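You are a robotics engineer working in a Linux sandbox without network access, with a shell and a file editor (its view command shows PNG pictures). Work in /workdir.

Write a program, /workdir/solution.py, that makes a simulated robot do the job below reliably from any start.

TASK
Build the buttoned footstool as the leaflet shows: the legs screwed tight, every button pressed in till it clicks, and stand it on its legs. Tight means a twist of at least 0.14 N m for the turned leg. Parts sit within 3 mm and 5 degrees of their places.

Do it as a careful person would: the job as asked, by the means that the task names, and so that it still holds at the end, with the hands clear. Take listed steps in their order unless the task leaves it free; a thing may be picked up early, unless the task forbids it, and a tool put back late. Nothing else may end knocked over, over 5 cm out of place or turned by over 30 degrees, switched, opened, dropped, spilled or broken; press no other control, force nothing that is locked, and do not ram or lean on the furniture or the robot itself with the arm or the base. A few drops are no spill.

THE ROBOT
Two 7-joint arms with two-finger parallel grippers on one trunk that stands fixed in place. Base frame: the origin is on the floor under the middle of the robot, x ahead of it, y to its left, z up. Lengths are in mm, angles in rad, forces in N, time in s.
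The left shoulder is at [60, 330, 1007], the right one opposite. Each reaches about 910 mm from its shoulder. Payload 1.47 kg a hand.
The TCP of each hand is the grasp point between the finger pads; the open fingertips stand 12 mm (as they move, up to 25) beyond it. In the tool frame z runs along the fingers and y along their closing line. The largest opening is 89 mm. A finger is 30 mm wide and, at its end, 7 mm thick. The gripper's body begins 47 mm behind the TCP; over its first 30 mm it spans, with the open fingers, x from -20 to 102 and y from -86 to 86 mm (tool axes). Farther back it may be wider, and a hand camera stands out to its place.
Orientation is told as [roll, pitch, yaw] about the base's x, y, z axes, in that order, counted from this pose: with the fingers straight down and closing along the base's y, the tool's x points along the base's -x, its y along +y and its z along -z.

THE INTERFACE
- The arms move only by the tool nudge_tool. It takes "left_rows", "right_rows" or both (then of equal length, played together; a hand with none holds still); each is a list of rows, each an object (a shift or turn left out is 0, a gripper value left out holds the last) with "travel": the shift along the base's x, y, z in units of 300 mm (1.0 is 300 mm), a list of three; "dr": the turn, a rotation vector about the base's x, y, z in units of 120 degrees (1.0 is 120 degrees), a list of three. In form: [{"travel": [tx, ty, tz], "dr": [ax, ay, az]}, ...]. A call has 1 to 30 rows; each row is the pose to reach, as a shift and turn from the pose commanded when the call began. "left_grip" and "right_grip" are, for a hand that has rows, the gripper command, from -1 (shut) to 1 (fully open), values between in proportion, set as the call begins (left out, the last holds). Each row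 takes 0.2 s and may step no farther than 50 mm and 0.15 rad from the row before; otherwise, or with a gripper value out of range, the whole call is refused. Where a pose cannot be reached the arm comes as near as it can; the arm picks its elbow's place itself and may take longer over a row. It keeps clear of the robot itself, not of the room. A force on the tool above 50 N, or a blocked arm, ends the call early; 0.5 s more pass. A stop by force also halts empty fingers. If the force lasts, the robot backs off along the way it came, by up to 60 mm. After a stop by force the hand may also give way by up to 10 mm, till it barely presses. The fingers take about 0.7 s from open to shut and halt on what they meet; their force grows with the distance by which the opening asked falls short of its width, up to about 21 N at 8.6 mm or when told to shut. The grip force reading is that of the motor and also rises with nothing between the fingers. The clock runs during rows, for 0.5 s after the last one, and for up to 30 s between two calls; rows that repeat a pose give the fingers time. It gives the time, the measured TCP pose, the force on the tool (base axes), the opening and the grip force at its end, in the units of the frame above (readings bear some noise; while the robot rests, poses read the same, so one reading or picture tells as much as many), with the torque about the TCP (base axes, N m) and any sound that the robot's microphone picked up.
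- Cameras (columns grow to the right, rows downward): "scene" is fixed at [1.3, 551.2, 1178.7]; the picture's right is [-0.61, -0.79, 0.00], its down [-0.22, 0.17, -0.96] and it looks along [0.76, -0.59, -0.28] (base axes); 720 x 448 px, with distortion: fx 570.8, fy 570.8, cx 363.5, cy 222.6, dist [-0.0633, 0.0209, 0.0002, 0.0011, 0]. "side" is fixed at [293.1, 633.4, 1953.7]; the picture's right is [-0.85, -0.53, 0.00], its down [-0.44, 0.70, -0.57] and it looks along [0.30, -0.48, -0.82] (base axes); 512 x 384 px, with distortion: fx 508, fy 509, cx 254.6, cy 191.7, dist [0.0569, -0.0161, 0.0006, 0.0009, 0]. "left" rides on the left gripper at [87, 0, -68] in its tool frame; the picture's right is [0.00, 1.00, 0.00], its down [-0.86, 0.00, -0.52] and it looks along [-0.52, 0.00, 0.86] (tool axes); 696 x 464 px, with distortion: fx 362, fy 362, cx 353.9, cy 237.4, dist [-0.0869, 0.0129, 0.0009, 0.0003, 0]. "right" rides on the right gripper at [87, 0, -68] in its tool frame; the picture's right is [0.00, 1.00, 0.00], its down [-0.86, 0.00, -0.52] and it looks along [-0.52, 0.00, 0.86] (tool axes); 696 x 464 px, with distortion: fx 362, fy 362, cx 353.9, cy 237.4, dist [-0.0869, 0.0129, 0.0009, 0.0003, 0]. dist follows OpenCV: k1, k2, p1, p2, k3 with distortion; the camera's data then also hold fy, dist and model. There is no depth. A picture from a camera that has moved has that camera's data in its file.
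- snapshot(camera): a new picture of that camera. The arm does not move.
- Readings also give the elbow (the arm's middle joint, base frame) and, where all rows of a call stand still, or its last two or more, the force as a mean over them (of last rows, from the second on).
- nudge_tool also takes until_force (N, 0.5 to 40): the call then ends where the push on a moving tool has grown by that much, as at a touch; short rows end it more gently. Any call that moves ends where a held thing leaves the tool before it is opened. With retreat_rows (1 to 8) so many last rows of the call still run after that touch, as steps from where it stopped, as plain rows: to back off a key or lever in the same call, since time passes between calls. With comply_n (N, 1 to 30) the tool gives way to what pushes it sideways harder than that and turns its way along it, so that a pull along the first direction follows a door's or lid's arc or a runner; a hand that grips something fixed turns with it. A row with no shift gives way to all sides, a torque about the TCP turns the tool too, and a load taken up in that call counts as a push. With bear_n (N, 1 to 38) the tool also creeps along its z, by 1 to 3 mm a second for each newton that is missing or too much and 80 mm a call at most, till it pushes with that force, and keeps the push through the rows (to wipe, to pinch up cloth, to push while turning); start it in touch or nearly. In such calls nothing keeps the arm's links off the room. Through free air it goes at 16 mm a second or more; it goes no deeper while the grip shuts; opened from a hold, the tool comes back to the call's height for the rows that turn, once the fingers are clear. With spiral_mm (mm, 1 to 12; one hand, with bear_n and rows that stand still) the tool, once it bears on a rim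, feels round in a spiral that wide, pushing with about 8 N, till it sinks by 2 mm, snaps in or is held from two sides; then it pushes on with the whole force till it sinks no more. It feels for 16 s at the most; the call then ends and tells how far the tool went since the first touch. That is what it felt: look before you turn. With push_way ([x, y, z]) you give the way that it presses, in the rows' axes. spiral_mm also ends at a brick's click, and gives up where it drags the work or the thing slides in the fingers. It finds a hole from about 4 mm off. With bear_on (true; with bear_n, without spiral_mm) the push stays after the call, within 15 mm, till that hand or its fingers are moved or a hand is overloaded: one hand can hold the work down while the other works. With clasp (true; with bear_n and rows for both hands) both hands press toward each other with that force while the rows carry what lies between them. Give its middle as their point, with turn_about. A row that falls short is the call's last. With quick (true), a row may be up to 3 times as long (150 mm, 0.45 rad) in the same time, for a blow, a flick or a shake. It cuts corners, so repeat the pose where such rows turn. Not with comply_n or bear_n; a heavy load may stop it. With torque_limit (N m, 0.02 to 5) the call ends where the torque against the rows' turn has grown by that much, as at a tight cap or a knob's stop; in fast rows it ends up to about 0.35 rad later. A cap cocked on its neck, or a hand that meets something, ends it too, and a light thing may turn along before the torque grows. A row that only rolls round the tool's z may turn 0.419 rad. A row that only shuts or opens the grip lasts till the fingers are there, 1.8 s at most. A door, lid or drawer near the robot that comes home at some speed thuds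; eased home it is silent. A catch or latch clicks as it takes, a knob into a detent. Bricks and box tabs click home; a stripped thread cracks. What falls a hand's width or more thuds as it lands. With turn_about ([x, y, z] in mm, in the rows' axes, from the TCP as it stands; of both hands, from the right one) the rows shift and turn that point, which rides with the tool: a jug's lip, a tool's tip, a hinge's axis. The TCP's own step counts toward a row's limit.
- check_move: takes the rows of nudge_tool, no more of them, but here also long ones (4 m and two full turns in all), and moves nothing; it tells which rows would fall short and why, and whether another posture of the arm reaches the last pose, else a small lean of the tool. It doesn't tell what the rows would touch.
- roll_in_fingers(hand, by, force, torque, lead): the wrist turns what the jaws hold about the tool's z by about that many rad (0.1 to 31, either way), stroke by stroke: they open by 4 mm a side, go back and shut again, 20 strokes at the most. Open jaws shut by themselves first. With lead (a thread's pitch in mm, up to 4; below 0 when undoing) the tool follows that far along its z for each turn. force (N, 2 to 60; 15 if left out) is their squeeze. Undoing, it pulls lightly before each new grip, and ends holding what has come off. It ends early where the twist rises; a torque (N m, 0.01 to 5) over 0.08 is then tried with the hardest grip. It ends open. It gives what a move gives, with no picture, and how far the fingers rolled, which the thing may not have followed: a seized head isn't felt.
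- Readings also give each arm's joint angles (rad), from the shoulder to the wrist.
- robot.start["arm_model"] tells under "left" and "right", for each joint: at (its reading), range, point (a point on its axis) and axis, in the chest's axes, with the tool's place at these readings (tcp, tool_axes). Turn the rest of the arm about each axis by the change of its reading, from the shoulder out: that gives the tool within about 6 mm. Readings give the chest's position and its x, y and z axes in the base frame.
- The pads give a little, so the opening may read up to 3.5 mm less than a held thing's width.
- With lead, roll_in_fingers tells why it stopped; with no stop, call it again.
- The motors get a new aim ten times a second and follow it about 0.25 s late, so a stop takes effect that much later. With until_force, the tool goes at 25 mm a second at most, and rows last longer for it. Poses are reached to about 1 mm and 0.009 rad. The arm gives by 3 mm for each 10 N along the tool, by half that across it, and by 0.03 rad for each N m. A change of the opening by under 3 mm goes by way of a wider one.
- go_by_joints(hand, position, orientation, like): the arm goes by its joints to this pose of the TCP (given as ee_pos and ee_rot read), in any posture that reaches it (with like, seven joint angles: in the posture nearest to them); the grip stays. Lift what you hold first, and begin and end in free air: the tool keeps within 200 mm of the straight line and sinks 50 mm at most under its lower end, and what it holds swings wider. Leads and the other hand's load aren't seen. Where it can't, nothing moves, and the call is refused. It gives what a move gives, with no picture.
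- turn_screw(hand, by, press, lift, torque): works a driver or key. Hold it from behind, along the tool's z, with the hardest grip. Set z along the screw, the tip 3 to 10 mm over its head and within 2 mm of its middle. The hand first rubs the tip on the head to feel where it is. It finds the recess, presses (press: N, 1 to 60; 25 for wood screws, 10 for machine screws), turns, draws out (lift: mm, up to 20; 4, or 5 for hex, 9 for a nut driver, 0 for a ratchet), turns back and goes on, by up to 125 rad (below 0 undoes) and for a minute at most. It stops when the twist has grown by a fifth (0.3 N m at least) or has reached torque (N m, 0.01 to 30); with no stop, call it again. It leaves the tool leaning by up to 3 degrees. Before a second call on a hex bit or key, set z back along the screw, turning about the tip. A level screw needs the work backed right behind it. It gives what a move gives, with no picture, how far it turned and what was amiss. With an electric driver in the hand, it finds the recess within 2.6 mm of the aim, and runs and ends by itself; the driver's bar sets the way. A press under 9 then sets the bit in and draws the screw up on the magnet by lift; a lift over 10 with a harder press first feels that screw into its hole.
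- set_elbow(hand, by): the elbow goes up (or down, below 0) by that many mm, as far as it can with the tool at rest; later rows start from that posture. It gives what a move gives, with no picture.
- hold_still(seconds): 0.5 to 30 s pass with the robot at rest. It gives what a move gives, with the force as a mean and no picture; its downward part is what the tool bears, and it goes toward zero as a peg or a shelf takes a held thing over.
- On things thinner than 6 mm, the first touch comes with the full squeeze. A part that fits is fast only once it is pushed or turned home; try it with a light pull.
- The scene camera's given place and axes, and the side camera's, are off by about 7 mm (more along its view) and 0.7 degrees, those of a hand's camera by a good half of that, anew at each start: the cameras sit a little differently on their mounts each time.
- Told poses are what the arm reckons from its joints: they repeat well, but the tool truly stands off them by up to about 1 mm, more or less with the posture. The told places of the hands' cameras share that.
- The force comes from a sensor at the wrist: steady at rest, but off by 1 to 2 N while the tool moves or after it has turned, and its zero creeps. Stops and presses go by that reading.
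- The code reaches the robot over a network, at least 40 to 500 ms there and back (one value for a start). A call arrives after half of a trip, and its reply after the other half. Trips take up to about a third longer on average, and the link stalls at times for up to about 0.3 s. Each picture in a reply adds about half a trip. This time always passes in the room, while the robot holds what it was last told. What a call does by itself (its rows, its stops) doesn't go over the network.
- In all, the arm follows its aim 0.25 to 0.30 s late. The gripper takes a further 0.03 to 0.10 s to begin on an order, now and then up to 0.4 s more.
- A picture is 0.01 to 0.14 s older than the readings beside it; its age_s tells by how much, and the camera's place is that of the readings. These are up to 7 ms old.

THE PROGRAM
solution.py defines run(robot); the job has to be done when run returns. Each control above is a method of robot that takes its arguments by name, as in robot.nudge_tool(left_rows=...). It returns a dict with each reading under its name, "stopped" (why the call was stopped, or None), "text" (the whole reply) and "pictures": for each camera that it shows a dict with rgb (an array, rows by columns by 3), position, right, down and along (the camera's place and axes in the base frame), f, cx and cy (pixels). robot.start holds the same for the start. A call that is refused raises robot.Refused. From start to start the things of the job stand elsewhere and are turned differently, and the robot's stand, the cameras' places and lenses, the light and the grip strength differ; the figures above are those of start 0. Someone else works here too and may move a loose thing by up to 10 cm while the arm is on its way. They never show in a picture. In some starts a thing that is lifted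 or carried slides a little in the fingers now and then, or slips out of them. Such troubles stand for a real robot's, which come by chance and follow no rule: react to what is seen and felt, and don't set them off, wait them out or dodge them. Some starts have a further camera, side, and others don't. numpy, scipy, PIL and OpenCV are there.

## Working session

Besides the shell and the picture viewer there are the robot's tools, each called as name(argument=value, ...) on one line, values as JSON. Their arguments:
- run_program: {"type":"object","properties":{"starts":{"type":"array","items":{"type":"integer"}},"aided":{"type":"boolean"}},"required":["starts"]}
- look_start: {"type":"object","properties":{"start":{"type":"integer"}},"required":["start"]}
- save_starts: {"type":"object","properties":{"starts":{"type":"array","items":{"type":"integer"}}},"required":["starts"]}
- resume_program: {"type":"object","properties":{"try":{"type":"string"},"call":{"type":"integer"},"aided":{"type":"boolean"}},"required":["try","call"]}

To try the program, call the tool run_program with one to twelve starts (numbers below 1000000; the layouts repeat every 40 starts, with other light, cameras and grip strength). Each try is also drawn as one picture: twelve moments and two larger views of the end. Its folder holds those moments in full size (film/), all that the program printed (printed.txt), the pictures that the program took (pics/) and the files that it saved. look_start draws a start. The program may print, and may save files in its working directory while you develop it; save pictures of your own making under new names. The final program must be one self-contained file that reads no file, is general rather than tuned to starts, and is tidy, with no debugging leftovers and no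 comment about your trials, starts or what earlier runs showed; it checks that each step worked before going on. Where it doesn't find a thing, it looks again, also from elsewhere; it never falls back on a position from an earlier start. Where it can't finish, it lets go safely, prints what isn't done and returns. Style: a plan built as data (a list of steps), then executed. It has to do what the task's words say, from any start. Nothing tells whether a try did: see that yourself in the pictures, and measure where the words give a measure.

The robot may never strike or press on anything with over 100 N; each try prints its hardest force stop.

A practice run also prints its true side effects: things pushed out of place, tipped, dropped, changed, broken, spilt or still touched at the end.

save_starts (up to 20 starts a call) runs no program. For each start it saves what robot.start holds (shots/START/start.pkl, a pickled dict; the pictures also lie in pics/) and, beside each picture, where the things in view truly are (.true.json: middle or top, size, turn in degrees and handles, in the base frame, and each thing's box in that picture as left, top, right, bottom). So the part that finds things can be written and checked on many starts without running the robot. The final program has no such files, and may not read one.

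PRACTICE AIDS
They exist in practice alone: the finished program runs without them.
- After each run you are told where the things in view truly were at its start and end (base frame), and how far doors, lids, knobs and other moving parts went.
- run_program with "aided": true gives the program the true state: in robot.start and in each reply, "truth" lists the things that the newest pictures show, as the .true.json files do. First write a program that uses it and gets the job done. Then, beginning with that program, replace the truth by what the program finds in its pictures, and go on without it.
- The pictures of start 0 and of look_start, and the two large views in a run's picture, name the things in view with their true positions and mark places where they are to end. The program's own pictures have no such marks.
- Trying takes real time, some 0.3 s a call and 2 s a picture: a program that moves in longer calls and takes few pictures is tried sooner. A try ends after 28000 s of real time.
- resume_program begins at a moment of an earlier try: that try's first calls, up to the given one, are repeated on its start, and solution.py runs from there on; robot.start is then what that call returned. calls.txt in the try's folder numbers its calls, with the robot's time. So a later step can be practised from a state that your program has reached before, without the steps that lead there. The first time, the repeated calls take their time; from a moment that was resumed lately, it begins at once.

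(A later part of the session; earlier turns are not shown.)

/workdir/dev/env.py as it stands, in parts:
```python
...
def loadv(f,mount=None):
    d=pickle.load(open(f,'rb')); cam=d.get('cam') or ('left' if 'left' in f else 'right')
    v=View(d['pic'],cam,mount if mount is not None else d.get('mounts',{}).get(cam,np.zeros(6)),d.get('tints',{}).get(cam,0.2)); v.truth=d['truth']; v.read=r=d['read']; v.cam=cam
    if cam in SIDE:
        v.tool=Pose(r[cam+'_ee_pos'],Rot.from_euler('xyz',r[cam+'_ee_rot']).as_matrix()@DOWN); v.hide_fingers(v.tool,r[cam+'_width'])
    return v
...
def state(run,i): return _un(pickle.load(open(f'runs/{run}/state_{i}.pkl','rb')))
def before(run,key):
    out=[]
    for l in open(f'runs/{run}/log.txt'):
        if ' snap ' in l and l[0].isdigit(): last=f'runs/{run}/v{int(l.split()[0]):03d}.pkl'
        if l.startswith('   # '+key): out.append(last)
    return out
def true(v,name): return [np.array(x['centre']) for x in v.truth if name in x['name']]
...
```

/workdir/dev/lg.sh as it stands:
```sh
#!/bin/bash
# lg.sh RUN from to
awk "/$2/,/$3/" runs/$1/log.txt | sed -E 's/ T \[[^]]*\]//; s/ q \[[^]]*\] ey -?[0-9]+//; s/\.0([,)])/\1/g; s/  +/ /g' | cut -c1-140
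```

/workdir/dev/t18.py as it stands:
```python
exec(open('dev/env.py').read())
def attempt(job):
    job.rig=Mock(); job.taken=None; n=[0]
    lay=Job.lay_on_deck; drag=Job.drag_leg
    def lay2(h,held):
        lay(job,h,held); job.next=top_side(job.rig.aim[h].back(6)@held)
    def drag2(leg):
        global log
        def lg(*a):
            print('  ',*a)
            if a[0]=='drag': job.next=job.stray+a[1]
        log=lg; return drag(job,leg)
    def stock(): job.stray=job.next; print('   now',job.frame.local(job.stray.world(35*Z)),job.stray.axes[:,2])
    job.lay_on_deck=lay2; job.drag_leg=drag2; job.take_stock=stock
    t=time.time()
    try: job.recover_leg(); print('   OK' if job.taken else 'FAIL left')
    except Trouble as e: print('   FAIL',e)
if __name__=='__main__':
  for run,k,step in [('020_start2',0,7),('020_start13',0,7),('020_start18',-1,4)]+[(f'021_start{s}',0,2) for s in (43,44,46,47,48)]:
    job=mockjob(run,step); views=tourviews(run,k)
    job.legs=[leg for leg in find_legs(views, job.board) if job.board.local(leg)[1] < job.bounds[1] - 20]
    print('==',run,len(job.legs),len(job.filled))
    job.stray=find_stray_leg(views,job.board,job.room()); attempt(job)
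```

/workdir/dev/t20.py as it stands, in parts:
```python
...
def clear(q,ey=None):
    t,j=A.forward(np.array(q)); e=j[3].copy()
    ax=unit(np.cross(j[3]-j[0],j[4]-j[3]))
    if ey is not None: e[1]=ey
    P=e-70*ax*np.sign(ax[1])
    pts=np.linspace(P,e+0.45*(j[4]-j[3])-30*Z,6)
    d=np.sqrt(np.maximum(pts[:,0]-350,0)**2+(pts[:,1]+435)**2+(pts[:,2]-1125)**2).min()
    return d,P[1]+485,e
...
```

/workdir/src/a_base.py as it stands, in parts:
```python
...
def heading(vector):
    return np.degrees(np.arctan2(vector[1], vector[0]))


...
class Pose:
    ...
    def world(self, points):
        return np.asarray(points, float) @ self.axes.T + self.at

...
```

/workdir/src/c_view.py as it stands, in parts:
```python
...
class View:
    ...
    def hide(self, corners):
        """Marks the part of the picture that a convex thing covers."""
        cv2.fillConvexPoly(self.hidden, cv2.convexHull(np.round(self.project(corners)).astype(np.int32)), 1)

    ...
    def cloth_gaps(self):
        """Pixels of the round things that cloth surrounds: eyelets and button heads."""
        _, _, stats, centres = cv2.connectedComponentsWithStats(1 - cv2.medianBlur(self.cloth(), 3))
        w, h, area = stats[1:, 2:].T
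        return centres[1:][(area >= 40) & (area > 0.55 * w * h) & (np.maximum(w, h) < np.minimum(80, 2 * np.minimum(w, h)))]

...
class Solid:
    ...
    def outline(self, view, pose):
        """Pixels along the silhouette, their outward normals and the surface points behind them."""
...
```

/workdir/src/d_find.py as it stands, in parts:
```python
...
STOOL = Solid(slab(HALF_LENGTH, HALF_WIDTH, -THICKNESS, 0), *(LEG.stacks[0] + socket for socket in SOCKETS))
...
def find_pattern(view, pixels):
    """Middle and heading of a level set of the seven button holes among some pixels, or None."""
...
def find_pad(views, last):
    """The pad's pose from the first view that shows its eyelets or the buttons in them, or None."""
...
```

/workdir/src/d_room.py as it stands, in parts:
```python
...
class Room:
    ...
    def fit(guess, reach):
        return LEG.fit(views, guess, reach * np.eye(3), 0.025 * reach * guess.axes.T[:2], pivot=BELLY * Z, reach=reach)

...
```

run_program(starts=[43,44,46,47,48,50,51,52,53,54,58,59], aided=true)

```text
start 43: the program ran to its end; ended at 881 s after 451 calls; force stops 0; side effects: none; picture: runs/027_start43/film.png
truly, at the start (base frame, mm): footstool frame middle [737.0, -19.0, 789.0], turned -90.0 degrees; stool pad middle [746.0, 242.0, 799.0], turned 0.0 degrees; turned leg middle [659.0, -304.0, 824.0], turned -90.0 degrees; turned leg middle [659.0, -229.0, 824.0], turned -90.0 degrees; turned leg middle [744.0, -303.0, 824.0], turned -90.0 degrees; turned leg middle [744.0, -228.0, 824.0], turned -90.0 degrees; covered button middle [575.0, 148.0, 794.0], turned -90.0 degrees; covered button middle [575.0, 92.0, 794.0], turned -90.0 degrees; covered button middle [575.0, 36.0, 794.0], turned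 -90.0 degrees; covered button middle [576.0, -20.0, 794.0], turned -90.0 degrees; covered button middle [576.0, -76.0, 794.0], turned -90.0 degrees; covered button middle [576.0, -132.0, 794.0], turned -90.0 degrees; covered button middle [577.0, -188.0, 794.0], turned -90.0 degrees; grey job board middle [717.0, -19.0, 779.0], turned -90.0 degrees
truly, at the end (base frame, mm): footstool frame middle [712.0, -52.0, 879.0], turned 89.0 degrees; stool pad middle [712.0, -53.0, 903.0], turned -91.0 degrees; turned leg middle [772.0, -155.0, 821.0], turned -110.0 degrees; turned leg middle [648.0, -152.0, 821.0], turned 161.0 degrees; turned leg middle [777.0, 49.0, 821.0], turned -123.0 degrees; turned leg middle [653.0, 52.0, 821.0], turned 74.0 degrees; covered button middle [714.0, 24.0, 906.0], turned -77.0 degrees; covered button middle [712.0, -52.0, 906.0], turned -83.0 degrees; covered button middle [710.0, -128.0, 906.0], turned -88.0 degrees; covered button middle [756.0, -15.0, 906.0], turned -69.0 degrees; covered button middle [754.0, -91.0, 906.0], turned -84.0 degrees; covered button middle [670.0, -13.0, 906.0], turned -79.0 degrees; covered button middle [668.0, -89.0, 906.0], turned -85.0 degrees; grey job board middle [717.0, -19.0, 779.0], turned -90.0 degrees
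The footstool is built and stands on its legs.

start 44: the program ran to its end; ended at 831 s after 437 calls; force stops 0; side effects: none; picture: runs/027_start44/film.png
truly, at the start (base frame, mm): footstool frame middle [735.0, 29.0, 789.0], turned -90.0 degrees; stool pad middle [746.0, 289.0, 799.0], turned 0.0 degrees; turned leg middle [654.0, -255.0, 824.0], turned -90.0 degrees; turned leg middle [654.0, -180.0, 824.0], turned -90.0 degrees; turned leg middle [739.0, -256.0, 824.0], turned -90.0 degrees; turned leg middle [739.0, -181.0, 824.0], turned -90.0 degrees; covered button middle [574.0, 197.0, 794.0], turned -90.0 degrees; covered button middle [574.0, 141.0, 794.0], turned -90.0 degrees; covered button middle [574.0, 85.0, 794.0], turned -90.0 degrees; covered button middle [573.0, 29.0, 794.0], turned -90.0 degrees; covered button middle [573.0, -27.0, 794.0], turned -90.0 degrees; covered button middle [573.0, -83.0, 794.0], turned -90.0 degrees; covered button middle [573.0, -139.0, 794.0], turned -90.0 degrees
truly, at the end (base frame, mm): footstool frame middle [706.0, -7.0, 879.0], turned 89.0 degrees; stool pad middle [706.0, -7.0, 903.0], turned -91.0 degrees; turned leg middle [767.0, -109.0, 821.0], turned -110.0 degrees; turned leg middle [643.0, -108.0, 821.0], turned 168.0 degrees; turned leg middle [769.0, 95.0, 821.0], turned -121.0 degrees; turned leg middle [645.0, 96.0, 821.0], turned 77.0 degrees; covered button middle [707.0, 69.0, 906.0], turned -75.0 degrees; covered button middle [706.0, -7.0, 906.0], turned -80.0 degrees; covered button middle [705.0, -83.0, 906.0], turned -87.0 degrees; covered button middle [750.0, 31.0, 906.0], turned -79.0 degrees; covered button middle [749.0, -45.0, 906.0],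 turned -83.0 degrees; covered button middle [664.0, 32.0, 906.0], turned -76.0 degrees; covered button middle [663.0, -44.0, 906.0], turned -83.0 degrees
The footstool is built and stands on its legs.

start 46: the program ran to its end; ended at 1335 s after 749 calls; force stops 0; side effects: none; picture: runs/027_start46/film.png
truly, at the start (base frame, mm): footstool frame middle [726.0, -16.0, 789.0], turned -92.0 degrees; stool pad middle [743.0, 243.0, 799.0], turned -2.0 degrees; turned leg middle [639.0, -299.0, 824.0], turned -92.0 degrees; turned leg middle [641.0, -224.0, 824.0], turned -92.0 degrees; turned leg middle [724.0, -301.0, 824.0], turned -92.0 degrees; turned leg middle [726.0, -226.0, 824.0], turned -92.0 degrees; covered button middle [569.0, 155.0, 794.0], turned -92.0 degrees; covered button middle [567.0, 99.0, 794.0], turned -92.0 degrees; covered button middle [566.0, 43.0, 794.0], turned -92.0 degrees; covered button middle [564.0, -13.0, 794.0], turned -92.0 degrees; covered button middle [563.0, -69.0, 794.0], turned -92.0 degrees; covered button middle [561.0, -125.0, 794.0], turned -92.0 degrees; covered button middle [560.0, -181.0, 794.0], turned -92.0 degrees
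truly, at the end (base frame, mm): footstool frame middle [695.0, -75.0, 879.0], turned 87.0 degrees; stool pad middle [696.0, -50.0, 911.0], turned -93.0 degrees; turned leg middle [752.0, -180.0, 821.0], turned -112.0 degrees; turned leg middle [628.0, -174.0, 821.0], turned -148.0 degrees; turned leg middle [762.0, 24.0, 821.0], turned -129.0 degrees; turned leg middle [638.0, 30.0, 821.0], turned 76.0 degrees; covered button middle [569.0, 155.0, 794.0], turned -92.0 degrees; covered button middle [568.0, 99.0, 794.0], turned -92.0 degrees; covered button middle [567.0, 43.0, 794.0], turned -92.0 degrees; covered button middle [565.0, -13.0, 794.0], turned -92.0 degrees; covered button middle [564.0, -69.0, 794.0], turned -92.0 degrees; covered button middle [562.0, -125.0, 794.0], turned -92.0 degrees; covered button middle [561.0, -181.0, 794.0], turned -92.0 degrees; grey job board middle [706.0, -16.0, 779.0], turned -92.0 degrees
Trouble with 'lay the pad in': the pad was not found in the hand
Trouble with 'lay the pad in': the pad does not lie flat in the frame
Trouble with 'lay the pad in': the pad does not lie flat in the frame
Trouble with 'lay the pad in': the pad does not lie flat in the frame
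Trouble with 'lay the pad in': the pad does not lie flat in the frame
Not done: lay the pad in; set the middle left button in; press the middle left button in; set the middle button in; press the middle button in; set the middle right button in; press the middle right button in; set the far left button in; press the far left button in; set the far right button in; press the far right button in; set the near left button in; press the near left button in; set the near right button in; press the near right button in; look the stool over

start 47: the program ran to its end; ended at 975 s after 454 calls; force stops 0; side effects: none; picture: runs/027_start47/film.png
truly, at the start (base frame, mm): footstool frame middle [736.0, 17.0, 789.0], turned -91.0 degrees; stool pad middle [753.0, 276.0, 799.0], turned -1.0 degrees; turned leg middle [649.0, -266.0, 824.0], turned -91.0 degrees; turned leg middle [651.0, -191.0, 824.0], turned -91.0 degrees; turned leg middle [734.0, -268.0, 824.0], turned -91.0 degrees; turned leg middle [736.0, -193.0, 824.0], turned -91.0 degrees; covered button middle [579.0, 188.0, 794.0], turned -91.0 degrees; covered button middle [577.0, 132.0, 794.0], turned -91.0 degrees; covered button middle [576.0, 76.0, 794.0], turned -91.0 degrees; covered button middle [574.0, 20.0, 794.0], turned -91.0 degrees; covered button middle [573.0, -36.0, 794.0], turned -91.0 degrees; covered button middle [572.0, -92.0, 794.0], turned -91.0 degrees; covered button middle [570.0, -148.0, 794.0], turned -91.0 degrees
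truly, at the end (base frame, mm): footstool frame middle [709.0, -20.0, 879.0], turned 89.0 degrees; stool pad middle [709.0, -19.0, 903.0], turned -91.0 degrees; turned leg middle [770.0, -122.0, 821.0], turned -108.0 degrees; turned leg middle [646.0, -121.0, 821.0], turned 161.0 degrees; turned leg middle [772.0, 82.0, 821.0], turned -123.0 degrees; turned leg middle [648.0, 83.0, 821.0], turned 73.0 degrees; covered button middle [710.0, 56.0, 906.0], turned -66.0 degrees; covered button middle [709.0, -20.0, 906.0], turned -83.0 degrees; covered button middle [708.0, -96.0, 906.0], turned -88.0 degrees; covered button middle [752.0, 18.0, 906.0], turned -80.0 degrees; covered button middle [751.0, -58.0, 906.0], turned -79.0 degrees; covered button middle [666.0, 19.0, 906.0], turned -78.0 degrees; covered button middle [666.0, -57.0, 906.0], turned -84.0 degrees
The footstool is built and stands on its legs.

start 48: the program ran to its end; ended at 849 s after 438 calls; force stops 0; side effects: none; picture: runs/027_start48/film.png
truly, at the start (base frame, mm): footstool frame middle [728.0, 23.0, 789.0], turned -90.0 degrees; stool pad middle [739.0, 283.0, 799.0], turned 0.0 degrees; turned leg middle [647.0, -262.0, 824.0], turned -90.0 degrees; turned leg middle [648.0, -187.0, 824.0], turned -90.0 degrees; turned leg middle [732.0, -262.0, 824.0], turned -90.0 degrees; turned leg middle [733.0, -187.0, 824.0], turned -90.0 degrees; covered button middle [567.0, 190.0, 794.0], turned -90.0 degrees; covered button middle [567.0, 134.0, 794.0], turned -90.0 degrees; covered button middle [567.0, 78.0, 794.0], turned -90.0 degrees; covered button middle [567.0, 22.0, 794.0], turned -90.0 degrees; covered button middle [566.0, -34.0, 794.0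], turned -90.0 degrees; covered button middle [566.0, -90.0, 794.0], turned -90.0 degrees; covered button middle [566.0, -146.0, 794.0], turned -90.0 degrees
truly, at the end (base frame, mm): footstool frame middle [702.0, -13.0, 879.0], turned 90.0 degrees; stool pad middle [701.0, -14.0, 903.0], turned -90.0 degrees; turned leg middle [764.0, -115.0, 821.0], turned -105.0 degrees; turned leg middle [640.0, -115.0, 821.0], turned 168.0 degrees; turned leg middle [764.0, 89.0, 821.0], turned -121.0 degrees; turned leg middle [640.0, 89.0, 821.0], turned 79.0 degrees; covered button middle [702.0, 63.0, 906.0], turned -75.0 degrees; covered button middle [702.0, -13.0, 906.0], turned -81.0 degrees; covered button middle [702.0, -89.0, 906.0], turned -86.0 degrees; covered button middle [745.0, 25.0, 906.0], turned -80.0 degrees; covered button middle [745.0, -51.0, 906.0], turned -86.0 degrees; covered button middle [659.0, 25.0, 906.0], turned -75.0 degrees; covered button middle [659.0, -51.0, 906.0], turned -84.0 degrees
The footstool is built and stands on its legs.

start 50: the program ran to its end; ended at 922 s after 505 calls; force stops 0; side effects: none; picture: runs/027_start50/film.png
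truly, at the start (base frame, mm): footstool frame middle [743.0, -7.0, 789.0], turned -93.0 degrees; stool pad middle [767.0, 252.0, 799.0], turned -3.0 degrees; turned leg middle [648.0, -288.0, 824.0], turned -93.0 degrees; turned leg middle [652.0, -213.0, 824.0], turned -93.0 degrees; turned leg middle [732.0, -292.0, 824.0], turned -93.0 degrees; turned leg middle [737.0, -217.0, 824.0], turned -93.0 degrees; covered button middle [591.0, 168.0, 794.0], turned -93.0 degrees; covered button middle [588.0, 112.0, 794.0], turned -93.0 degrees; covered button middle [585.0, 57.0, 794.0], turned -93.0 degrees; covered button middle [582.0, 1.0, 794.0], turned -93.0 degrees; covered button middle [579.0, -55.0, 794.0], turned -93.0 degrees; covered button middle [575.0, -111.0, 794.0], turned -93.0 degrees; covered button middle [572.0, -167.0, 794.0], turned -93.0 degrees; grey job board middle [723.0, -6.0, 779.0], turned -93.0 degrees
truly, at the end (base frame, mm): footstool frame middle [712.0, -42.0, 879.0], turned 87.0 degrees; stool pad middle [712.0, -43.0, 903.0], turned -93.0 degrees; turned leg middle [769.0, -147.0, 821.0], turned -110.0 degrees; turned leg middle [645.0, -141.0, 821.0], turned 159.0 degrees; turned leg middle [780.0, 56.0, 821.0], turned -126.0 degrees; turned leg middle [656.0, 63.0, 821.0], turned 73.0 degrees; covered button middle [717.0, 34.0, 906.0], turned -78.0 degrees; covered button middle [712.0, -42.0, 906.0], turned -86.0 degrees; covered button middle [708.0, -118.0, 906.0], turned -88.0 degrees; covered button middle [757.0, -6.0, 906.0], turned -71.0 degrees; covered button middle [753.0, -82.0, 906.0], turned -89.0 degrees; covered button middle [672.0, -2.0, 906.0], turned -81.0 degrees; covered button middle [667.0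, -78.0, 906.0], turned -87.0 degrees; grey job board middle [723.0, -6.0, 779.0], turned -93.0 degrees
Trouble with 'set the first leg in': stopped in row 1 (right hand): the held thing left the tool; the commanded pose is now the measured one
The footstool is built and stands on its legs.

start 51: the program ran to its end; ended at 906 s after 439 calls; force stops 0; side effects: none; picture: runs/027_start51/film.png
truly, at the start (base frame, mm): footstool frame middle [731.0, 10.0, 789.0], turned -92.0 degrees; stool pad middle [751.0, 270.0, 799.0], turned -2.0 degrees; turned leg middle [640.0, -271.0, 824.0], turned -92.0 degrees; turned leg middle [643.0, -196.0, 824.0], turned -92.0 degrees; turned leg middle [725.0, -275.0, 824.0], turned -92.0 degrees; turned leg middle [728.0, -200.0, 824.0], turned -92.0 degrees; covered button middle [576.0, 184.0, 794.0], turned -92.0 degrees; covered button middle [574.0, 128.0, 794.0], turned -92.0 degrees; covered button middle [572.0, 72.0, 794.0], turned -92.0 degrees; covered button middle [570.0, 16.0, 794.0], turned -92.0 degrees; covered button middle [568.0, -40.0, 794.0], turned -92.0 degrees; covered button middle [565.0, -96.0, 794.0], turned -92.0 degrees; covered button middle [563.0, -152.0, 794.0], turned -92.0 degrees; grey job board middle [711.0, 11.0, 779.0], turned -92.0 degrees
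truly, at the end (base frame, mm): footstool frame middle [702.0, -24.0, 879.0], turned 88.0 degrees; stool pad middle [702.0, -24.0, 903.0], turned -92.0 degrees; turned leg middle [760.0, -128.0, 821.0], turned -110.0 degrees; turned leg middle [636.0, -124.0, 821.0], turned 166.0 degrees; turned leg middle [767.0, 75.0, 821.0], turned -124.0 degrees; turned leg middle [643.0, 80.0, 821.0], turned 76.0 degrees; covered button middle [704.0, 52.0, 906.0], turned -74.0 degrees; covered button middle [702.0, -24.0, 906.0], turned -80.0 degrees; covered button middle [699.0, -100.0, 906.0], turned -86.0 degrees; covered button middle [746.0, 12.0, 906.0], turned -80.0 degrees; covered button middle [743.0, -64.0, 906.0], turned -86.0 degrees; covered button middle [660.0, 15.0, 906.0], turned -77.0 degrees; covered button middle [657.0, -61.0, 906.0], turned -83.0 degrees; grey job board middle [711.0, 11.0, 779.0], turned -92.0 degrees
The footstool is built and stands on its legs.

start 52: the program ran to its end; ended at 907 s after 445 calls; force stops 0; side effects: none; picture: runs/027_start52/film.png
truly, at the start (base frame, mm): footstool frame middle [730.0, 35.0, 789.0], turned -91.0 degrees; stool pad middle [746.0, 295.0, 799.0], turned -1.0 degrees; turned leg middle [643.0, -247.0, 824.0], turned -91.0 degrees; turned leg middle [645.0, -172.0, 824.0], turned -91.0 degrees; turned leg middle [728.0, -250.0, 824.0], turned -91.0 degrees; turned leg middle [730.0, -175.0, 824.0], turned -91.0 degrees; covered button middle [572.0, 207.0, 794.0], turned -91.0 degrees; covered button middle [571.0, 151.0, 794.0], turned -91.0 degrees; covered button middle [570.0, 95.0, 794.0], turned -91.0 degrees; covered button middle [568.0, 39.0, 794.0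], turned -91.0 degrees; covered button middle [567.0, -17.0, 794.0], turned -91.0 degrees; covered button middle [565.0, -73.0, 794.0], turned -91.0 degrees; covered button middle [564.0, -129.0, 794.0], turned -91.0 degrees; grey job board middle [710.0, 36.0, 779.0], turned -91.0 degrees
truly, at the end (base frame, mm): footstool frame middle [701.0, 4.0, 879.0], turned 90.0 degrees; stool pad middle [700.0, 4.0, 903.0], turned -90.0 degrees; turned leg middle [763.0, -98.0, 821.0], turned -103.0 degrees; turned leg middle [639.0, -97.0, 821.0], turned 170.0 degrees; turned leg middle [764.0, 106.0, 821.0], turned -118.0 degrees; turned leg middle [640.0, 107.0, 821.0], turned 79.0 degrees; covered button middle [702.0, 80.0, 906.0], turned -66.0 degrees; covered button middle [701.0, 4.0, 906.0], turned -80.0 degrees; covered button middle [701.0, -72.0, 906.0], turned -87.0 degrees; covered button middle [745.0, 42.0, 906.0], turned -75.0 degrees; covered button middle [744.0, -34.0, 906.0], turned -73.0 degrees; covered button middle [659.0, 43.0, 906.0], turned -63.0 degrees; covered button middle [658.0, -33.0, 906.0], turned -82.0 degrees
The footstool is built and stands on its legs.

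start 53: the program ran to its end; ended at 936 s after 436 calls; force stops 0; side effects: none; picture: runs/027_start53/film.png
truly, at the start (base frame, mm): footstool frame middle [744.0, 11.0, 789.0], turned -91.0 degrees; stool pad middle [759.0, 271.0, 799.0], turned -1.0 degrees; turned leg middle [659.0, -272.0, 824.0], turned -91.0 degrees; turned leg middle [660.0, -197.0, 824.0], turned -91.0 degrees; turned leg middle [744.0, -274.0, 824.0], turned -91.0 degrees; turned leg middle [745.0, -199.0, 824.0], turned -91.0 degrees; covered button middle [585.0, 181.0, 794.0], turned -91.0 degrees; covered button middle [584.0, 125.0, 794.0], turned -91.0 degrees; covered button middle [583.0, 69.0, 794.0], turned -91.0 degrees; covered button middle [582.0, 13.0, 794.0], turned -91.0 degrees; covered button middle [581.0, -43.0, 794.0], turned -91.0 degrees; covered button middle [580.0, -99.0, 794.0], turned -91.0 degrees; covered button middle [579.0, -155.0, 794.0], turned -91.0 degrees; grey job board middle [724.0, 12.0, 779.0], turned -91.0 degrees
truly, at the end (base frame, mm): footstool frame middle [715.0, -24.0, 879.0], turned 89.0 degrees; stool pad middle [714.0, -23.0, 903.0], turned -91.0 degrees; turned leg middle [775.0, -127.0, 821.0], turned -107.0 degrees; turned leg middle [651.0, -125.0, 821.0], turned 159.0 degrees; turned leg middle [779.0, 77.0, 821.0], turned -122.0 degrees; turned leg middle [655.0, 79.0, 821.0], turned 131.0 degrees; covered button middle [716.0, 52.0, 906.0], turned -77.0 degrees; covered button middle [715.0, -24.0, 906.0], turned -81.0 degrees; covered button middle [713.0, -100.0, 906.0], turned -88.0 degrees; covered button middle [759.0, 13.0, 906.0], turned -79.0 degrees; covered button middle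 [757.0, -63.0, 906.0], turned -85.0 degrees; covered button middle [673.0, 15.0, 906.0], turned -78.0 degrees; covered button middle [671.0, -61.0, 906.0], turned -82.0 degrees
The footstool is built and stands on its legs.

start 54: the program ran to its end; ended at 877 s after 448 calls; force stops 0; side effects: none; picture: runs/027_start54/film.png
truly, at the start (base frame, mm): footstool frame middle [735.0, -1.0, 789.0], turned -90.0 degrees; stool pad middle [745.0, 259.0, 799.0], turned 0.0 degrees; turned leg middle [654.0, -285.0, 824.0], turned -90.0 degrees; turned leg middle [654.0, -210.0, 824.0], turned -90.0 degrees; turned leg middle [739.0, -286.0, 824.0], turned -90.0 degrees; turned leg middle [739.0, -211.0, 824.0], turned -90.0 degrees; covered button middle [573.0, 167.0, 794.0], turned -90.0 degrees; covered button middle [573.0, 111.0, 794.0], turned -90.0 degrees; covered button middle [573.0, 55.0, 794.0], turned -90.0 degrees; covered button middle [573.0, -1.0, 794.0], turned -90.0 degrees; covered button middle [573.0, -57.0, 794.0], turned -90.0 degrees; covered button middle [573.0, -113.0, 794.0], turned -90.0 degrees; covered button middle [573.0, -169.0, 794.0], turned -90.0 degrees; grey job board middle [715.0, 0.0, 779.0], turned -90.0 degrees
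truly, at the end (base frame, mm): footstool frame middle [706.0, -37.0, 879.0], turned 90.0 degrees; stool pad middle [705.0, -37.0, 903.0], turned -90.0 degrees; turned leg middle [767.0, -139.0, 821.0], turned -111.0 degrees; turned leg middle [643.0, -139.0, 821.0], turned 162.0 degrees; turned leg middle [768.0, 65.0, 821.0], turned -123.0 degrees; turned leg middle [644.0, 65.0, 821.0], turned 76.0 degrees; covered button middle [706.0, 39.0, 906.0], turned -79.0 degrees; covered button middle [706.0, -37.0, 906.0], turned -84.0 degrees; covered button middle [705.0, -113.0, 906.0], turned -90.0 degrees; covered button middle [749.0, 1.0, 906.0], turned -83.0 degrees; covered button middle [749.0, -75.0, 906.0], turned -88.0 degrees; covered button middle [663.0, 1.0, 906.0], turned -80.0 degrees; covered button middle [663.0, -75.0, 906.0], turned -84.0 degrees; grey job board middle [715.0, 0.0, 779.0], turned -90.0 degrees
The footstool is built and stands on its legs.

start 58: the program ran to its end; ended at 976 s after 447 calls; force stops 0; side effects: none; picture: runs/027_start58/film.png
truly, at the start (base frame, mm): footstool frame middle [752.0, -14.0, 789.0], turned -90.0 degrees; stool pad middle [763.0, 246.0, 799.0], turned 0.0 degrees; turned leg middle [670.0, -299.0, 824.0], turned -90.0 degrees; turned leg middle [671.0, -224.0, 824.0], turned -90.0 degrees; turned leg middle [755.0, -299.0, 824.0], turned -90.0 degrees; turned leg middle [756.0, -224.0, 824.0], turned -90.0 degrees; covered button middle [591.0, 154.0, 794.0], turned -90.0 degrees; covered button middle [591.0, 98.0, 794.0], turned -90.0 degrees; covered button middle [591.0, 42.0, 794.0], turned -90.0 degrees; covered button middle [590.0, -14.0, 794.0],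 turned -90.0 degrees; covered button middle [590.0, -70.0, 794.0], turned -90.0 degrees; covered button middle [590.0, -126.0, 794.0], turned -90.0 degrees; covered button middle [589.0, -182.0, 794.0], turned -90.0 degrees; grey job board middle [732.0, -14.0, 779.0], turned -90.0 degrees
truly, at the end (base frame, mm): footstool frame middle [723.0, -51.0, 879.0], turned 90.0 degrees; stool pad middle [723.0, -52.0, 903.0], turned -90.0 degrees; turned leg middle [786.0, -153.0, 821.0], turned -108.0 degrees; turned leg middle [662.0, -154.0, 821.0], turned 162.0 degrees; turned leg middle [785.0, 51.0, 821.0], turned -122.0 degrees; turned leg middle [661.0, 50.0, 821.0], turned 77.0 degrees; covered button middle [723.0, 25.0, 906.0], turned -78.0 degrees; covered button middle [723.0, -51.0, 906.0], turned -87.0 degrees; covered button middle [723.0, -127.0, 906.0], turned -92.0 degrees; covered button middle [766.0, -13.0, 906.0], turned -85.0 degrees; covered button middle [766.0, -89.0, 906.0], turned -90.0 degrees; covered button middle [680.0, -14.0, 906.0], turned -81.0 degrees; covered button middle [680.0, -90.0, 906.0], turned -86.0 degrees; grey job board middle [732.0, -14.0, 779.0], turned -90.0 degrees
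The footstool is built and stands on its legs.

start 59: the program ran to its end; ended at 407 s after 238 calls; force stops 0; side effects: none; picture: runs/027_start59/film.png
truly, at the start (base frame, mm): footstool frame middle [729.0, -6.0, 789.0], turned -88.0 degrees; stool pad middle [730.0, 254.0, 799.0], turned 2.0 degrees; turned leg middle [660.0, -294.0, 824.0], turned -88.0 degrees; turned leg middle [657.0, -219.0, 824.0], turned -88.0 degrees; turned leg middle [745.0, -291.0, 824.0], turned -88.0 degrees; turned leg middle [742.0, -216.0, 824.0], turned -88.0 degrees; covered button middle [562.0, 155.0, 794.0], turned -88.0 degrees; covered button middle [564.0, 99.0, 794.0], turned -88.0 degrees; covered button middle [566.0, 43.0, 794.0], turned -88.0 degrees; covered button middle [568.0, -13.0, 794.0], turned -88.0 degrees; covered button middle [570.0, -69.0, 794.0], turned -88.0 degrees; covered button middle [572.0, -125.0, 794.0], turned -88.0 degrees; covered button middle [574.0, -181.0, 794.0], turned -88.0 degrees; grey job board middle [709.0, -7.0, 779.0], turned -88.0 degrees
truly, at the end (base frame, mm): footstool frame middle [730.0, -8.0, 789.0], turned -88.0 degrees; stool pad middle [730.0, 254.0, 799.0], turned 2.0 degrees; turned leg middle [660.0, -294.0, 824.0], turned -88.0 degrees; turned leg middle [657.0, -219.0, 824.0], turned -88.0 degrees; turned leg middle [745.0, -291.0, 824.0], turned -88.0 degrees; turned leg middle [672.0, -112.0, 847.0], turned -78.0 degrees; covered button middle [562.0, 155.0, 794.0], turned -88.0 degrees; covered button middle [564.0, 99.0, 794.0], turned -88.0 degrees; covered button middle [566.0, 43.0, 794.0], turned -88.0 degrees; covered button middle [568.0, -13.0, 794.0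], turned -88.0 degrees; covered button middle [570.0, -69.0, 794.0], turned -88.0 degrees; covered button middle [572.0, -125.0, 794.0], turned -88.0 degrees; covered button middle [574.0, -181.0, 794.0], turned -88.0 degrees; grey job board middle [709.0, -7.0, 779.0], turned -88.0 degrees; leaflet middle [1051.0, -26.0, 893.0], turned -96.0 degrees
Trouble with 'slide the frame a quarter round': nudge_tool was refused: row 1 steps farther than a row can; nothing moved
Trouble with 'slide the frame a quarter round': nudge_tool was refused: row 1 steps farther than a row can; nothing moved
Trouble with 'slide the frame a quarter round': nudge_tool was refused: row 1 steps farther than a row can; nothing moved
Trouble with 'slide the frame a quarter round': nudge_tool was refused: row 1 steps farther than a row can; nothing moved
Trouble with 'slide the frame a quarter round': nudge_tool was refused: row 1 steps farther than a row can; nothing moved
Not done: slide the frame a quarter round; set the second leg in; screw the second leg tight; slide the frame another quarter round; set the third leg in; screw the third leg tight; set the fourth leg in; screw the fourth leg tight; stand the stool on its legs; lay the pad in; set the middle left button in; press the middle left button in; set the middle button in; press the middle button in; set the middle right button in; press the middle right button in; set the far left button in; press the far left button in; set the far right button in; press the far right button in; set the near left button in; press the near left button in; set the near right button in; press the near right button in; look the stool over
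```

```bash
cd /workdir; cp -r src dev/src_027; dev/lg.sh 027_start46 "STEP 12" "STEP 99" | grep -vE "TRUE (turned|covered|foot)" | head -36;  grep -E "# (laid|push|stock)" runs/027_start46/log.txt | head -26 | cut -c1-120; dev/lg.sh 027_start59 "STEP 3" "REFUSED" | grep -v TRUE| head -12
```

```text
 # === STEP 12 lay the pad in call 295 t 569.7 cpu 15
296 go_by R t 571.7 [659.9, -115.5, 1098.2] F [-0.1, 0.3, -0.3] w 54.7 g 0.0
297 go_by L t 573.6 [687.5, 250.2, 983.1] F [-0.8, 0.7, 0.1] w 53.6 g 0.1
298 snap left
 # pad [743.48 243.27 817.59] -1.57 [623.44 246.71 781.87]
299 go_by L t 575.7 [673, 257.8, 939.5] F [-0.8, 0.5, -0.3] w 53.6 g 0.1
300 go_by L t 577.6 [641.1, 246, 901.0] F [-0.5, 0.4, -0.1] w 53.6 g 0.0
301 nudge L t 579.6 [641.4, 246.5, 816.9] F [-0.5, 1, 0.0] w 79.6 g 0.0
302 nudge L t 581.9 [641.5, 246.6, 810.1] F [0.1, 0.1, -0.1] w 79.6 g 0.0
 ! stopped in row 9 (left hand): touch
 # board touch [-0. 0.39 -0.81]
303 nudge L t 583.8 [653.1, 245.5, 810.7] F [-0.2, 0.1, -0.6] w 79.6 g 0.0
304 nudge L t 589.4 [749.6, 243, 987.0] F [-0.2, 0.4, -0.2] w 79.6 g 0.4
305 nudge L t 591.4 [761.4, 242.5, 972.6] F [-0.1, 0.2, -0.1] w 79.6 g 0.1
306 nudge L t 592.2 [754.5, 242.7, 971.0] F [0.1, 0, -0.8] w 68.1 g 0.2
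307 nudge L t 593.5 [748.1, 243, 969.8] F [-0.1, 0.2, -0.3] w 55.9 g 0.2
308 nudge L t 594.8 [742.8, 243.5, 967.4] F [0.2, -0.2, -0.5] w 43.9 g 0.1
309 nudge L t 596.0 [739.1, 243.1, 966.2] F [0.7, 0.5, 1.0] w 36.1 g 28.2
310 nudge L t 599.6 [738.5, 243.3, 1115.9] F [0.2, 0, -1.8] w 37.5 g 27.6
311 snap right
 TRUE stool pad (805, 241, 1000) -2.0 62 [885, 1115.0]
 # frame [695.35 -54.19 859.5 ] moved [ 0.09 -0.4 0. ] [-0. -0. -0.08]
312 nudge L t 606.3 [698, 61, 996.1] F [0.4, 0.3, -1.2] w 36.3 g 28.1
313 snap right
 TRUE stool pad (714, -67, 959) -81.0 16 [904, 1013.0]
 # TROUBLE Trouble('the pad was not found in the hand') ['go', 'fit_pad', 'lay_pad', 'see_held_pad']
314 nudge L t 608.0 [697.6, 61.6, 982.3] F [-0.1, -0.2, -1.2] w 36.3 g 28.0
 ! stopped in row 4 (left hand): touch
315 nudge L t 609.3 [697.7, 61.5, 982.9] F [0.1, -0.1, -0.7] w 50.8 g 0.1
316 nudge L t 610.7 [699.2, 105.3, 993.8] F [0.1, 0.1, -0.7] w 50.8 g 0.1
317 nudge L t 611.6 [693.5, 105.1, 1021.0] F [0, 0, -0.7] w 50.8 g 0.7
318 go_by L t 613.9 [470.1, 380.3, 1060.2] F [-0.1, -0.3, 0.0] w 50.4 g 0.0
319 go_by R t 616.5 [600.1, -89.6, 1065.1] F [0.8, 1.9, -1.5] w 54.7 g 0.1
320 snap right
 TRUE stool pad (669, 28, 917) -73.0 0 [899, 935.0]
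321 go_by R t 618.8 [660.1, -0, 1055.0] F [-0.2, 0.3, -1.1] w 54.7 g 0.0
   # stock [695.35 -54.19 859.5 ] [ 0. -0. -1.] [669.07  27.08 933.88] 0 1
   # laid [-80.39 -29.92  15.2 ] [ 0.46  0.28 18.48]
   # push left [-120.   48.   -0.] 89.67
   # laid [-49.2  -30.82  15.76] [0.54 0.04 7.48]
   # push left [-120.   48.   -0.] 54.76
   # laid [-16.06 -33.89  15.45] [ 0.7  -0.28 -0.44]
   # push right [  0. -80.   0.] 33.71
   # laid [ 6.6  -7.    8.99] [ 3.97 -0.13 -5.35]
   # push right [ 72. -80.   0.] 13.22
   # laid [4.39 4.06 8.77] [ 3.94 -0.03 -2.34]
   # push left [-72.  80.   0.] 6.95
   # laid [ 4.62 -1.95  8.02] [ 4.13  0.21 -0.89]
   # push right [  0. -80.   0.] 2.11
   # laid [14.96  0.95  7.03] [ 3.73  0.23 -1.42]
   # push right [120.   0.   0.] 12.33
   # laid [-3.18 -0.19  8.67] [ 4.14 -0.02 -1.08]
   # push left [-120.   -0.    0.] 5.45
   # laid [ 6.78 -0.1   6.79] [ 3.84  0.05 -1.45]
   # push right [120.   0.   0.] 4.06
   # laid [3.87 0.12 7.67] [ 4.    0.07 -1.24]
   # push right [120.   0.   0.] 1.04
   # stock [695.35 -54.19 859.5 ] [ 0. -0. -1.] [695.09 -47.73 928.7 ] 0 5
   # laid [-6.4   0.03  9.  ] [ 4.12  0.36 -1.24]
   # push left [-120.   -0.    0.] 8.65
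   # laid [ 4.83 -0.38  7.85] [ 3.89  0.18 -1.41]
   # push right [120.   0.   0.] 2.08
 # === STEP 3 slide the frame a quarter round call 82 t 153.8 cpu 9
83 go_by R t 156.1 [469.9, -270.1, 1060.5] F [0.1, -0.3, 0.4] w 50.0 g 0.0
84 go_by L t 158.7 [678, 20.8, 977.9] F [0.3, 0, -0.7] w 88.8 g 0.0
85 snap left
 # frame [728.74 -7.44 808.85] moved [ 0.05 -0.35 0. ] [ 0. 0. -0.02]
86 go_by L t 160.8 [689.5, 124.9, 947.7] F [-0.2, -0.3, -0.2] w 88.8 g 0.1
87 nudge L t 162.9 [719.3, 123.3, 853.5] F [-0.6, -0.2, 0.0] w 34.0 g 0.1
88 nudge L t 164.3 [718.7, 123.2, 817.3] F [-0.2, -0.1, -0.3] w 34.0 g 0.0
89 nudge L t 165.8 [718.6, 123.2, 818.1] F [0, 0.1, -0.4] w 18.1 g 24.8
 # REFUSED nudge_tool was refused: row 1 steps farther than a row can; nothing moved
```

```bash
cd /workdir && sed -i 's/job.next=job.stray+a\[1\]/job.next=leg+a[1]/' dev/t18.py; cat > dev/t23.py <<'EOF'
exec(open('/workdir/dev/env.py').read())
j=state('027_start59',3)['job']; print(j['bounds'],j['board'].at,heading(j['board'].axes[:,0]),np.array(j['rack']),j['pad'].at,np.array(j['buttons']))
run='027_start46'; j=state(run,12)['job']; fr=j['frame']; ims=[]
for k,f in enumerate(before(run,'laid')[:12]):
    v=loadv(f); pad=find_pad([v],j['pad']); t=[x for x in v.truth if 'frame' in x['name']][0]; p=true(v,'pad')[0]
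    v.hide(pad.world([[x,y,z] for x in (123,-123) for y in (83,-83) for z in (3,-36)]))
    fr,s=STOOL.fit([v],fr,[8*X,8*Y],[0.05*Z],reach=14)
    print(k,t['centre'],t['yaw'],fr.at[:2]-t['centre'][:2],round(heading(fr.axes[:,0]),1),round(s,2),'pad',p,pad.at-p-18*Z)
    if k in (0,5):
        im=np.clip(v.rgb[...,::-1],0,255).astype(np.uint8).copy(); px=STOOL.outline(v,fr)[0]
        for q in px[v.clear(px)]: cv2.circle(im,tuple(q.round().astype(int)),0,(0,255,255),-1)
        ims.append(im)
cv2.imwrite('my/a.png',np.hstack(ims))
EOF
python3 dev/t23.py
```

```text
(24, np.float64(-175.0511513524857), np.float64(-360.7158050504677)) [567.78 -14.35 768.85] 2.2713782746376983 [[ 657.01 -219.03  786.85]
 [ 741.7  -215.67  786.91]
 [ 659.97 -293.81  786.85]
 [ 744.84 -290.88  786.85]] [1147.16 -263.3   706.48] [[ 567.75  -14.38  818.81]
 [ 561.12  152.97  818.83]
 [ 565.62   41.51  818.85]
 [ 572.02 -125.79  818.83]
 [ 569.94  -70.24  818.87]
 [ 563.6    97.29  818.85]
 [ 574.4  -181.82  818.84]]
0 [679.0, -80.0, 879.0] 87.0 [10.68 18.58] 93.5 0.25 pad [669.  28. 917.] [-1.68 -1.11  1.69]
1 [679.0, -80.0, 879.0] 87.0 [ 0.19 18.49] 86.8 0.86 pad [666.  -4. 917.] [-0.31 -0.27  2.25]
2 [679.0, -80.0, 879.0] 87.0 [ 0.93 19.47] 86.5 0.84 pad [662. -38. 917.] [-0.15  0.66  1.95]
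3 [686.0, -77.0, 879.0] 83.0 [-6.92 14.42] 88.6 0.59 pad [689. -58. 911.] [-0.8  -2.62  1.49]
4 [697.0, -77.0, 879.0] 86.0 [-17.71  16.89] 88.6 0.76 pad [700. -57. 911.] [-0.69 -1.67  1.26]
5 [694.0, -76.0, 879.0] 88.0 [-14.92  17.31] 88.5 0.89 pad [694. -56. 911.] [-0.7  -2.76  0.52]
6 [695.0, -76.0, 879.0] 87.0 [-16.33   0.29] 88.4 0.84 pad [696. -67. 910.] [-0.05 -2.16  0.53]
7 [695.0, -76.0, 879.0] 87.0 [-16.65   0.36] 88.4 0.84 pad [696. -49. 911.] [-0.76 -2.    1.17]
8 [695.0, -76.0, 879.0] 87.0 [-15.61   0.61] 88.5 0.86 pad [695. -59. 911.] [ 0.09 -1.96 -0.71]
9 [695.0, -76.0, 879.0] 87.0 [-16.38  -0.3 ] 88.4 0.83 pad [696. -55. 911.] [-0.62 -3.05  0.16]
10 [695.0, -76.0, 879.0] 87.0 [-16.23  -0.33] 88.3 0.76 pad [696. -45. 911.] [-0.47 -2.78  1.49]
11 [695.0, -76.0, 879.0] 87.0 [-16.59  -0.1 ] 88.3 0.83 pad [695. -57. 911.] [-0.14 -2.01  0.34]
```

View /workdir/my/a.png

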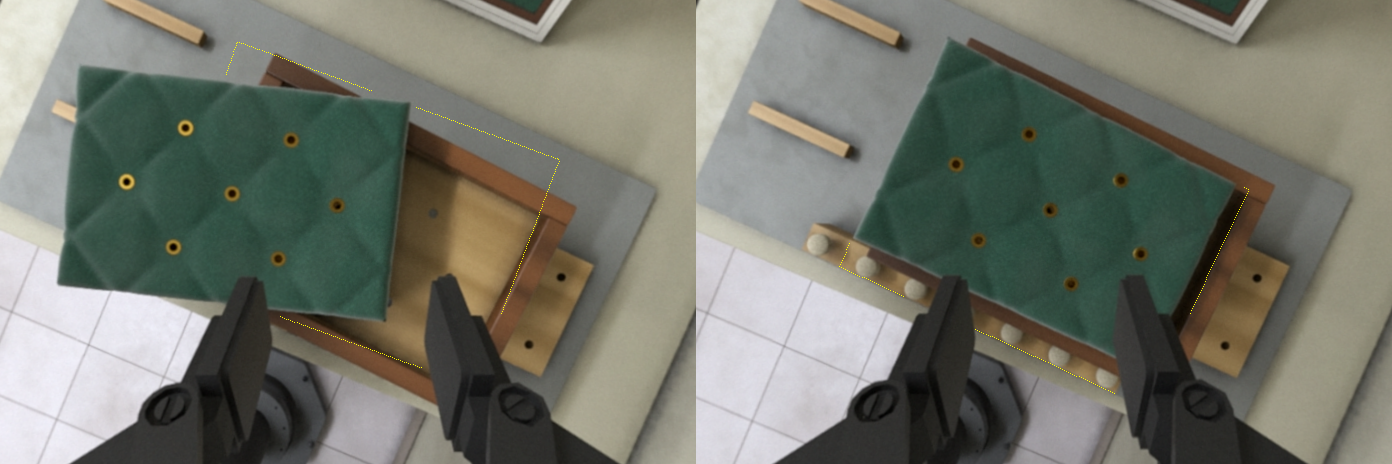

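```bash
cd /workdir && awk '/STEP 12/,0' runs/027_start46/log.txt | grep -B1 "TRUE foot" | head -12 | cut -c1-120; dev/lg.sh 027_start46 "^33[0-9] " "^34[5-9] " | head -12;  cat > dev/t23.py <<'EOF'
exec(open('/workdir/dev/env.py').read())
for n in (311,313,320):
    v=loadv(f'runs/027_start46/v{n}.pkl'); print(n,[(x['name'],x['centre'],x['yaw']) for x in v.truth if 'fr' in x['name'] or 'pad' in x['name']])
v=loadv('runs/027_start46/v313.pkl'); p=find_pattern(v,v.cloth_gaps()); print(p and p.at)
vs=[loadv(f) for f in sorted(glob.glob('runs/027_start59/v0*.pkl'))[:10]]
for i,w in enumerate(vs):
    p=find_pattern(w,w.cloth_gaps()); print(i,p and p.at)
cv2.imwrite('my/a.png',np.hstack([np.clip(x.rgb[...,::-1],0,255).astype(np.uint8) for x in (loadv('runs/027_start46/v311.pkl'),v)]))
EOF
python3 dev/t23.py
```

```text
313 snap right
      TRUE footstool frame (679.0, -80.0, 879.0) 86.0 0 [859.0, 899.0]
--
320 snap right
      TRUE footstool frame (679.0, -80.0, 879.0) 87.0 0 [859.0, 899.0]
--
371 snap right
      TRUE footstool frame (686.0, -77.0, 879.0) 83.0 0 [859.0, 899.0]
--
378 snap right
      TRUE footstool frame (697.0, -77.0, 879.0) 86.0 0 [859.0, 899.0]
--
330 go_by R t 629.4 [469.7, -270.4, 1059.8] F [0.1, 0.5, -0.4] w 54.7 g 0.0
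331 go_by L t 632.1 [600, 89.8, 1064.7] F [0.3, 0.1, 0.0] w 50.4 g 0.0
332 snap left
333 go_by L t 634.5 [659.7, -0.3, 1054.5] F [-0.2, -0.1, 0.1] w 50.4 g 0.1
334 snap left
335 go_by L t 637.2 [649.9, 30.2, 1054.8] F [-0.4, -0.5, -0.2] w 50.4 g 0.0
336 snap left
337 go_by L t 639.1 [680.6, 208.5, 1085.1] F [-0.6, -0.4, -0.2] w 50.4 g 0.0
338 snap left
339 go_by L t 642.5 [700.2, 160, 1055.8] F [-0.1, -0.2, -0.1] w 50.4 g 0.0
340 snap left
341 go_by L t 644.8 [602.4, 292.1, 1073.2] F [-0.3, -0.1, -0.1] w 50.4 g 0.1
311 [('footstool frame', [696.0, -53.0, 879.0], 89.0), ('stool pad', [805.0, 241.0, 1000.0], -2.0)]
313 [('footstool frame', [679.0, -80.0, 879.0], 86.0), ('stool pad', [714.0, -67.0, 959.0], -81.0)]
320 [('footstool frame', [679.0, -80.0, 879.0], 87.0), ('stool pad', [669.0, 28.0, 917.0], -73.0)]
None
0 None
1 [1148.65 -265.65  702.09]
2 None
3 None
4 None
5 None
6 None
7 None
8 [729.55 251.66 823.28]
9 None
```

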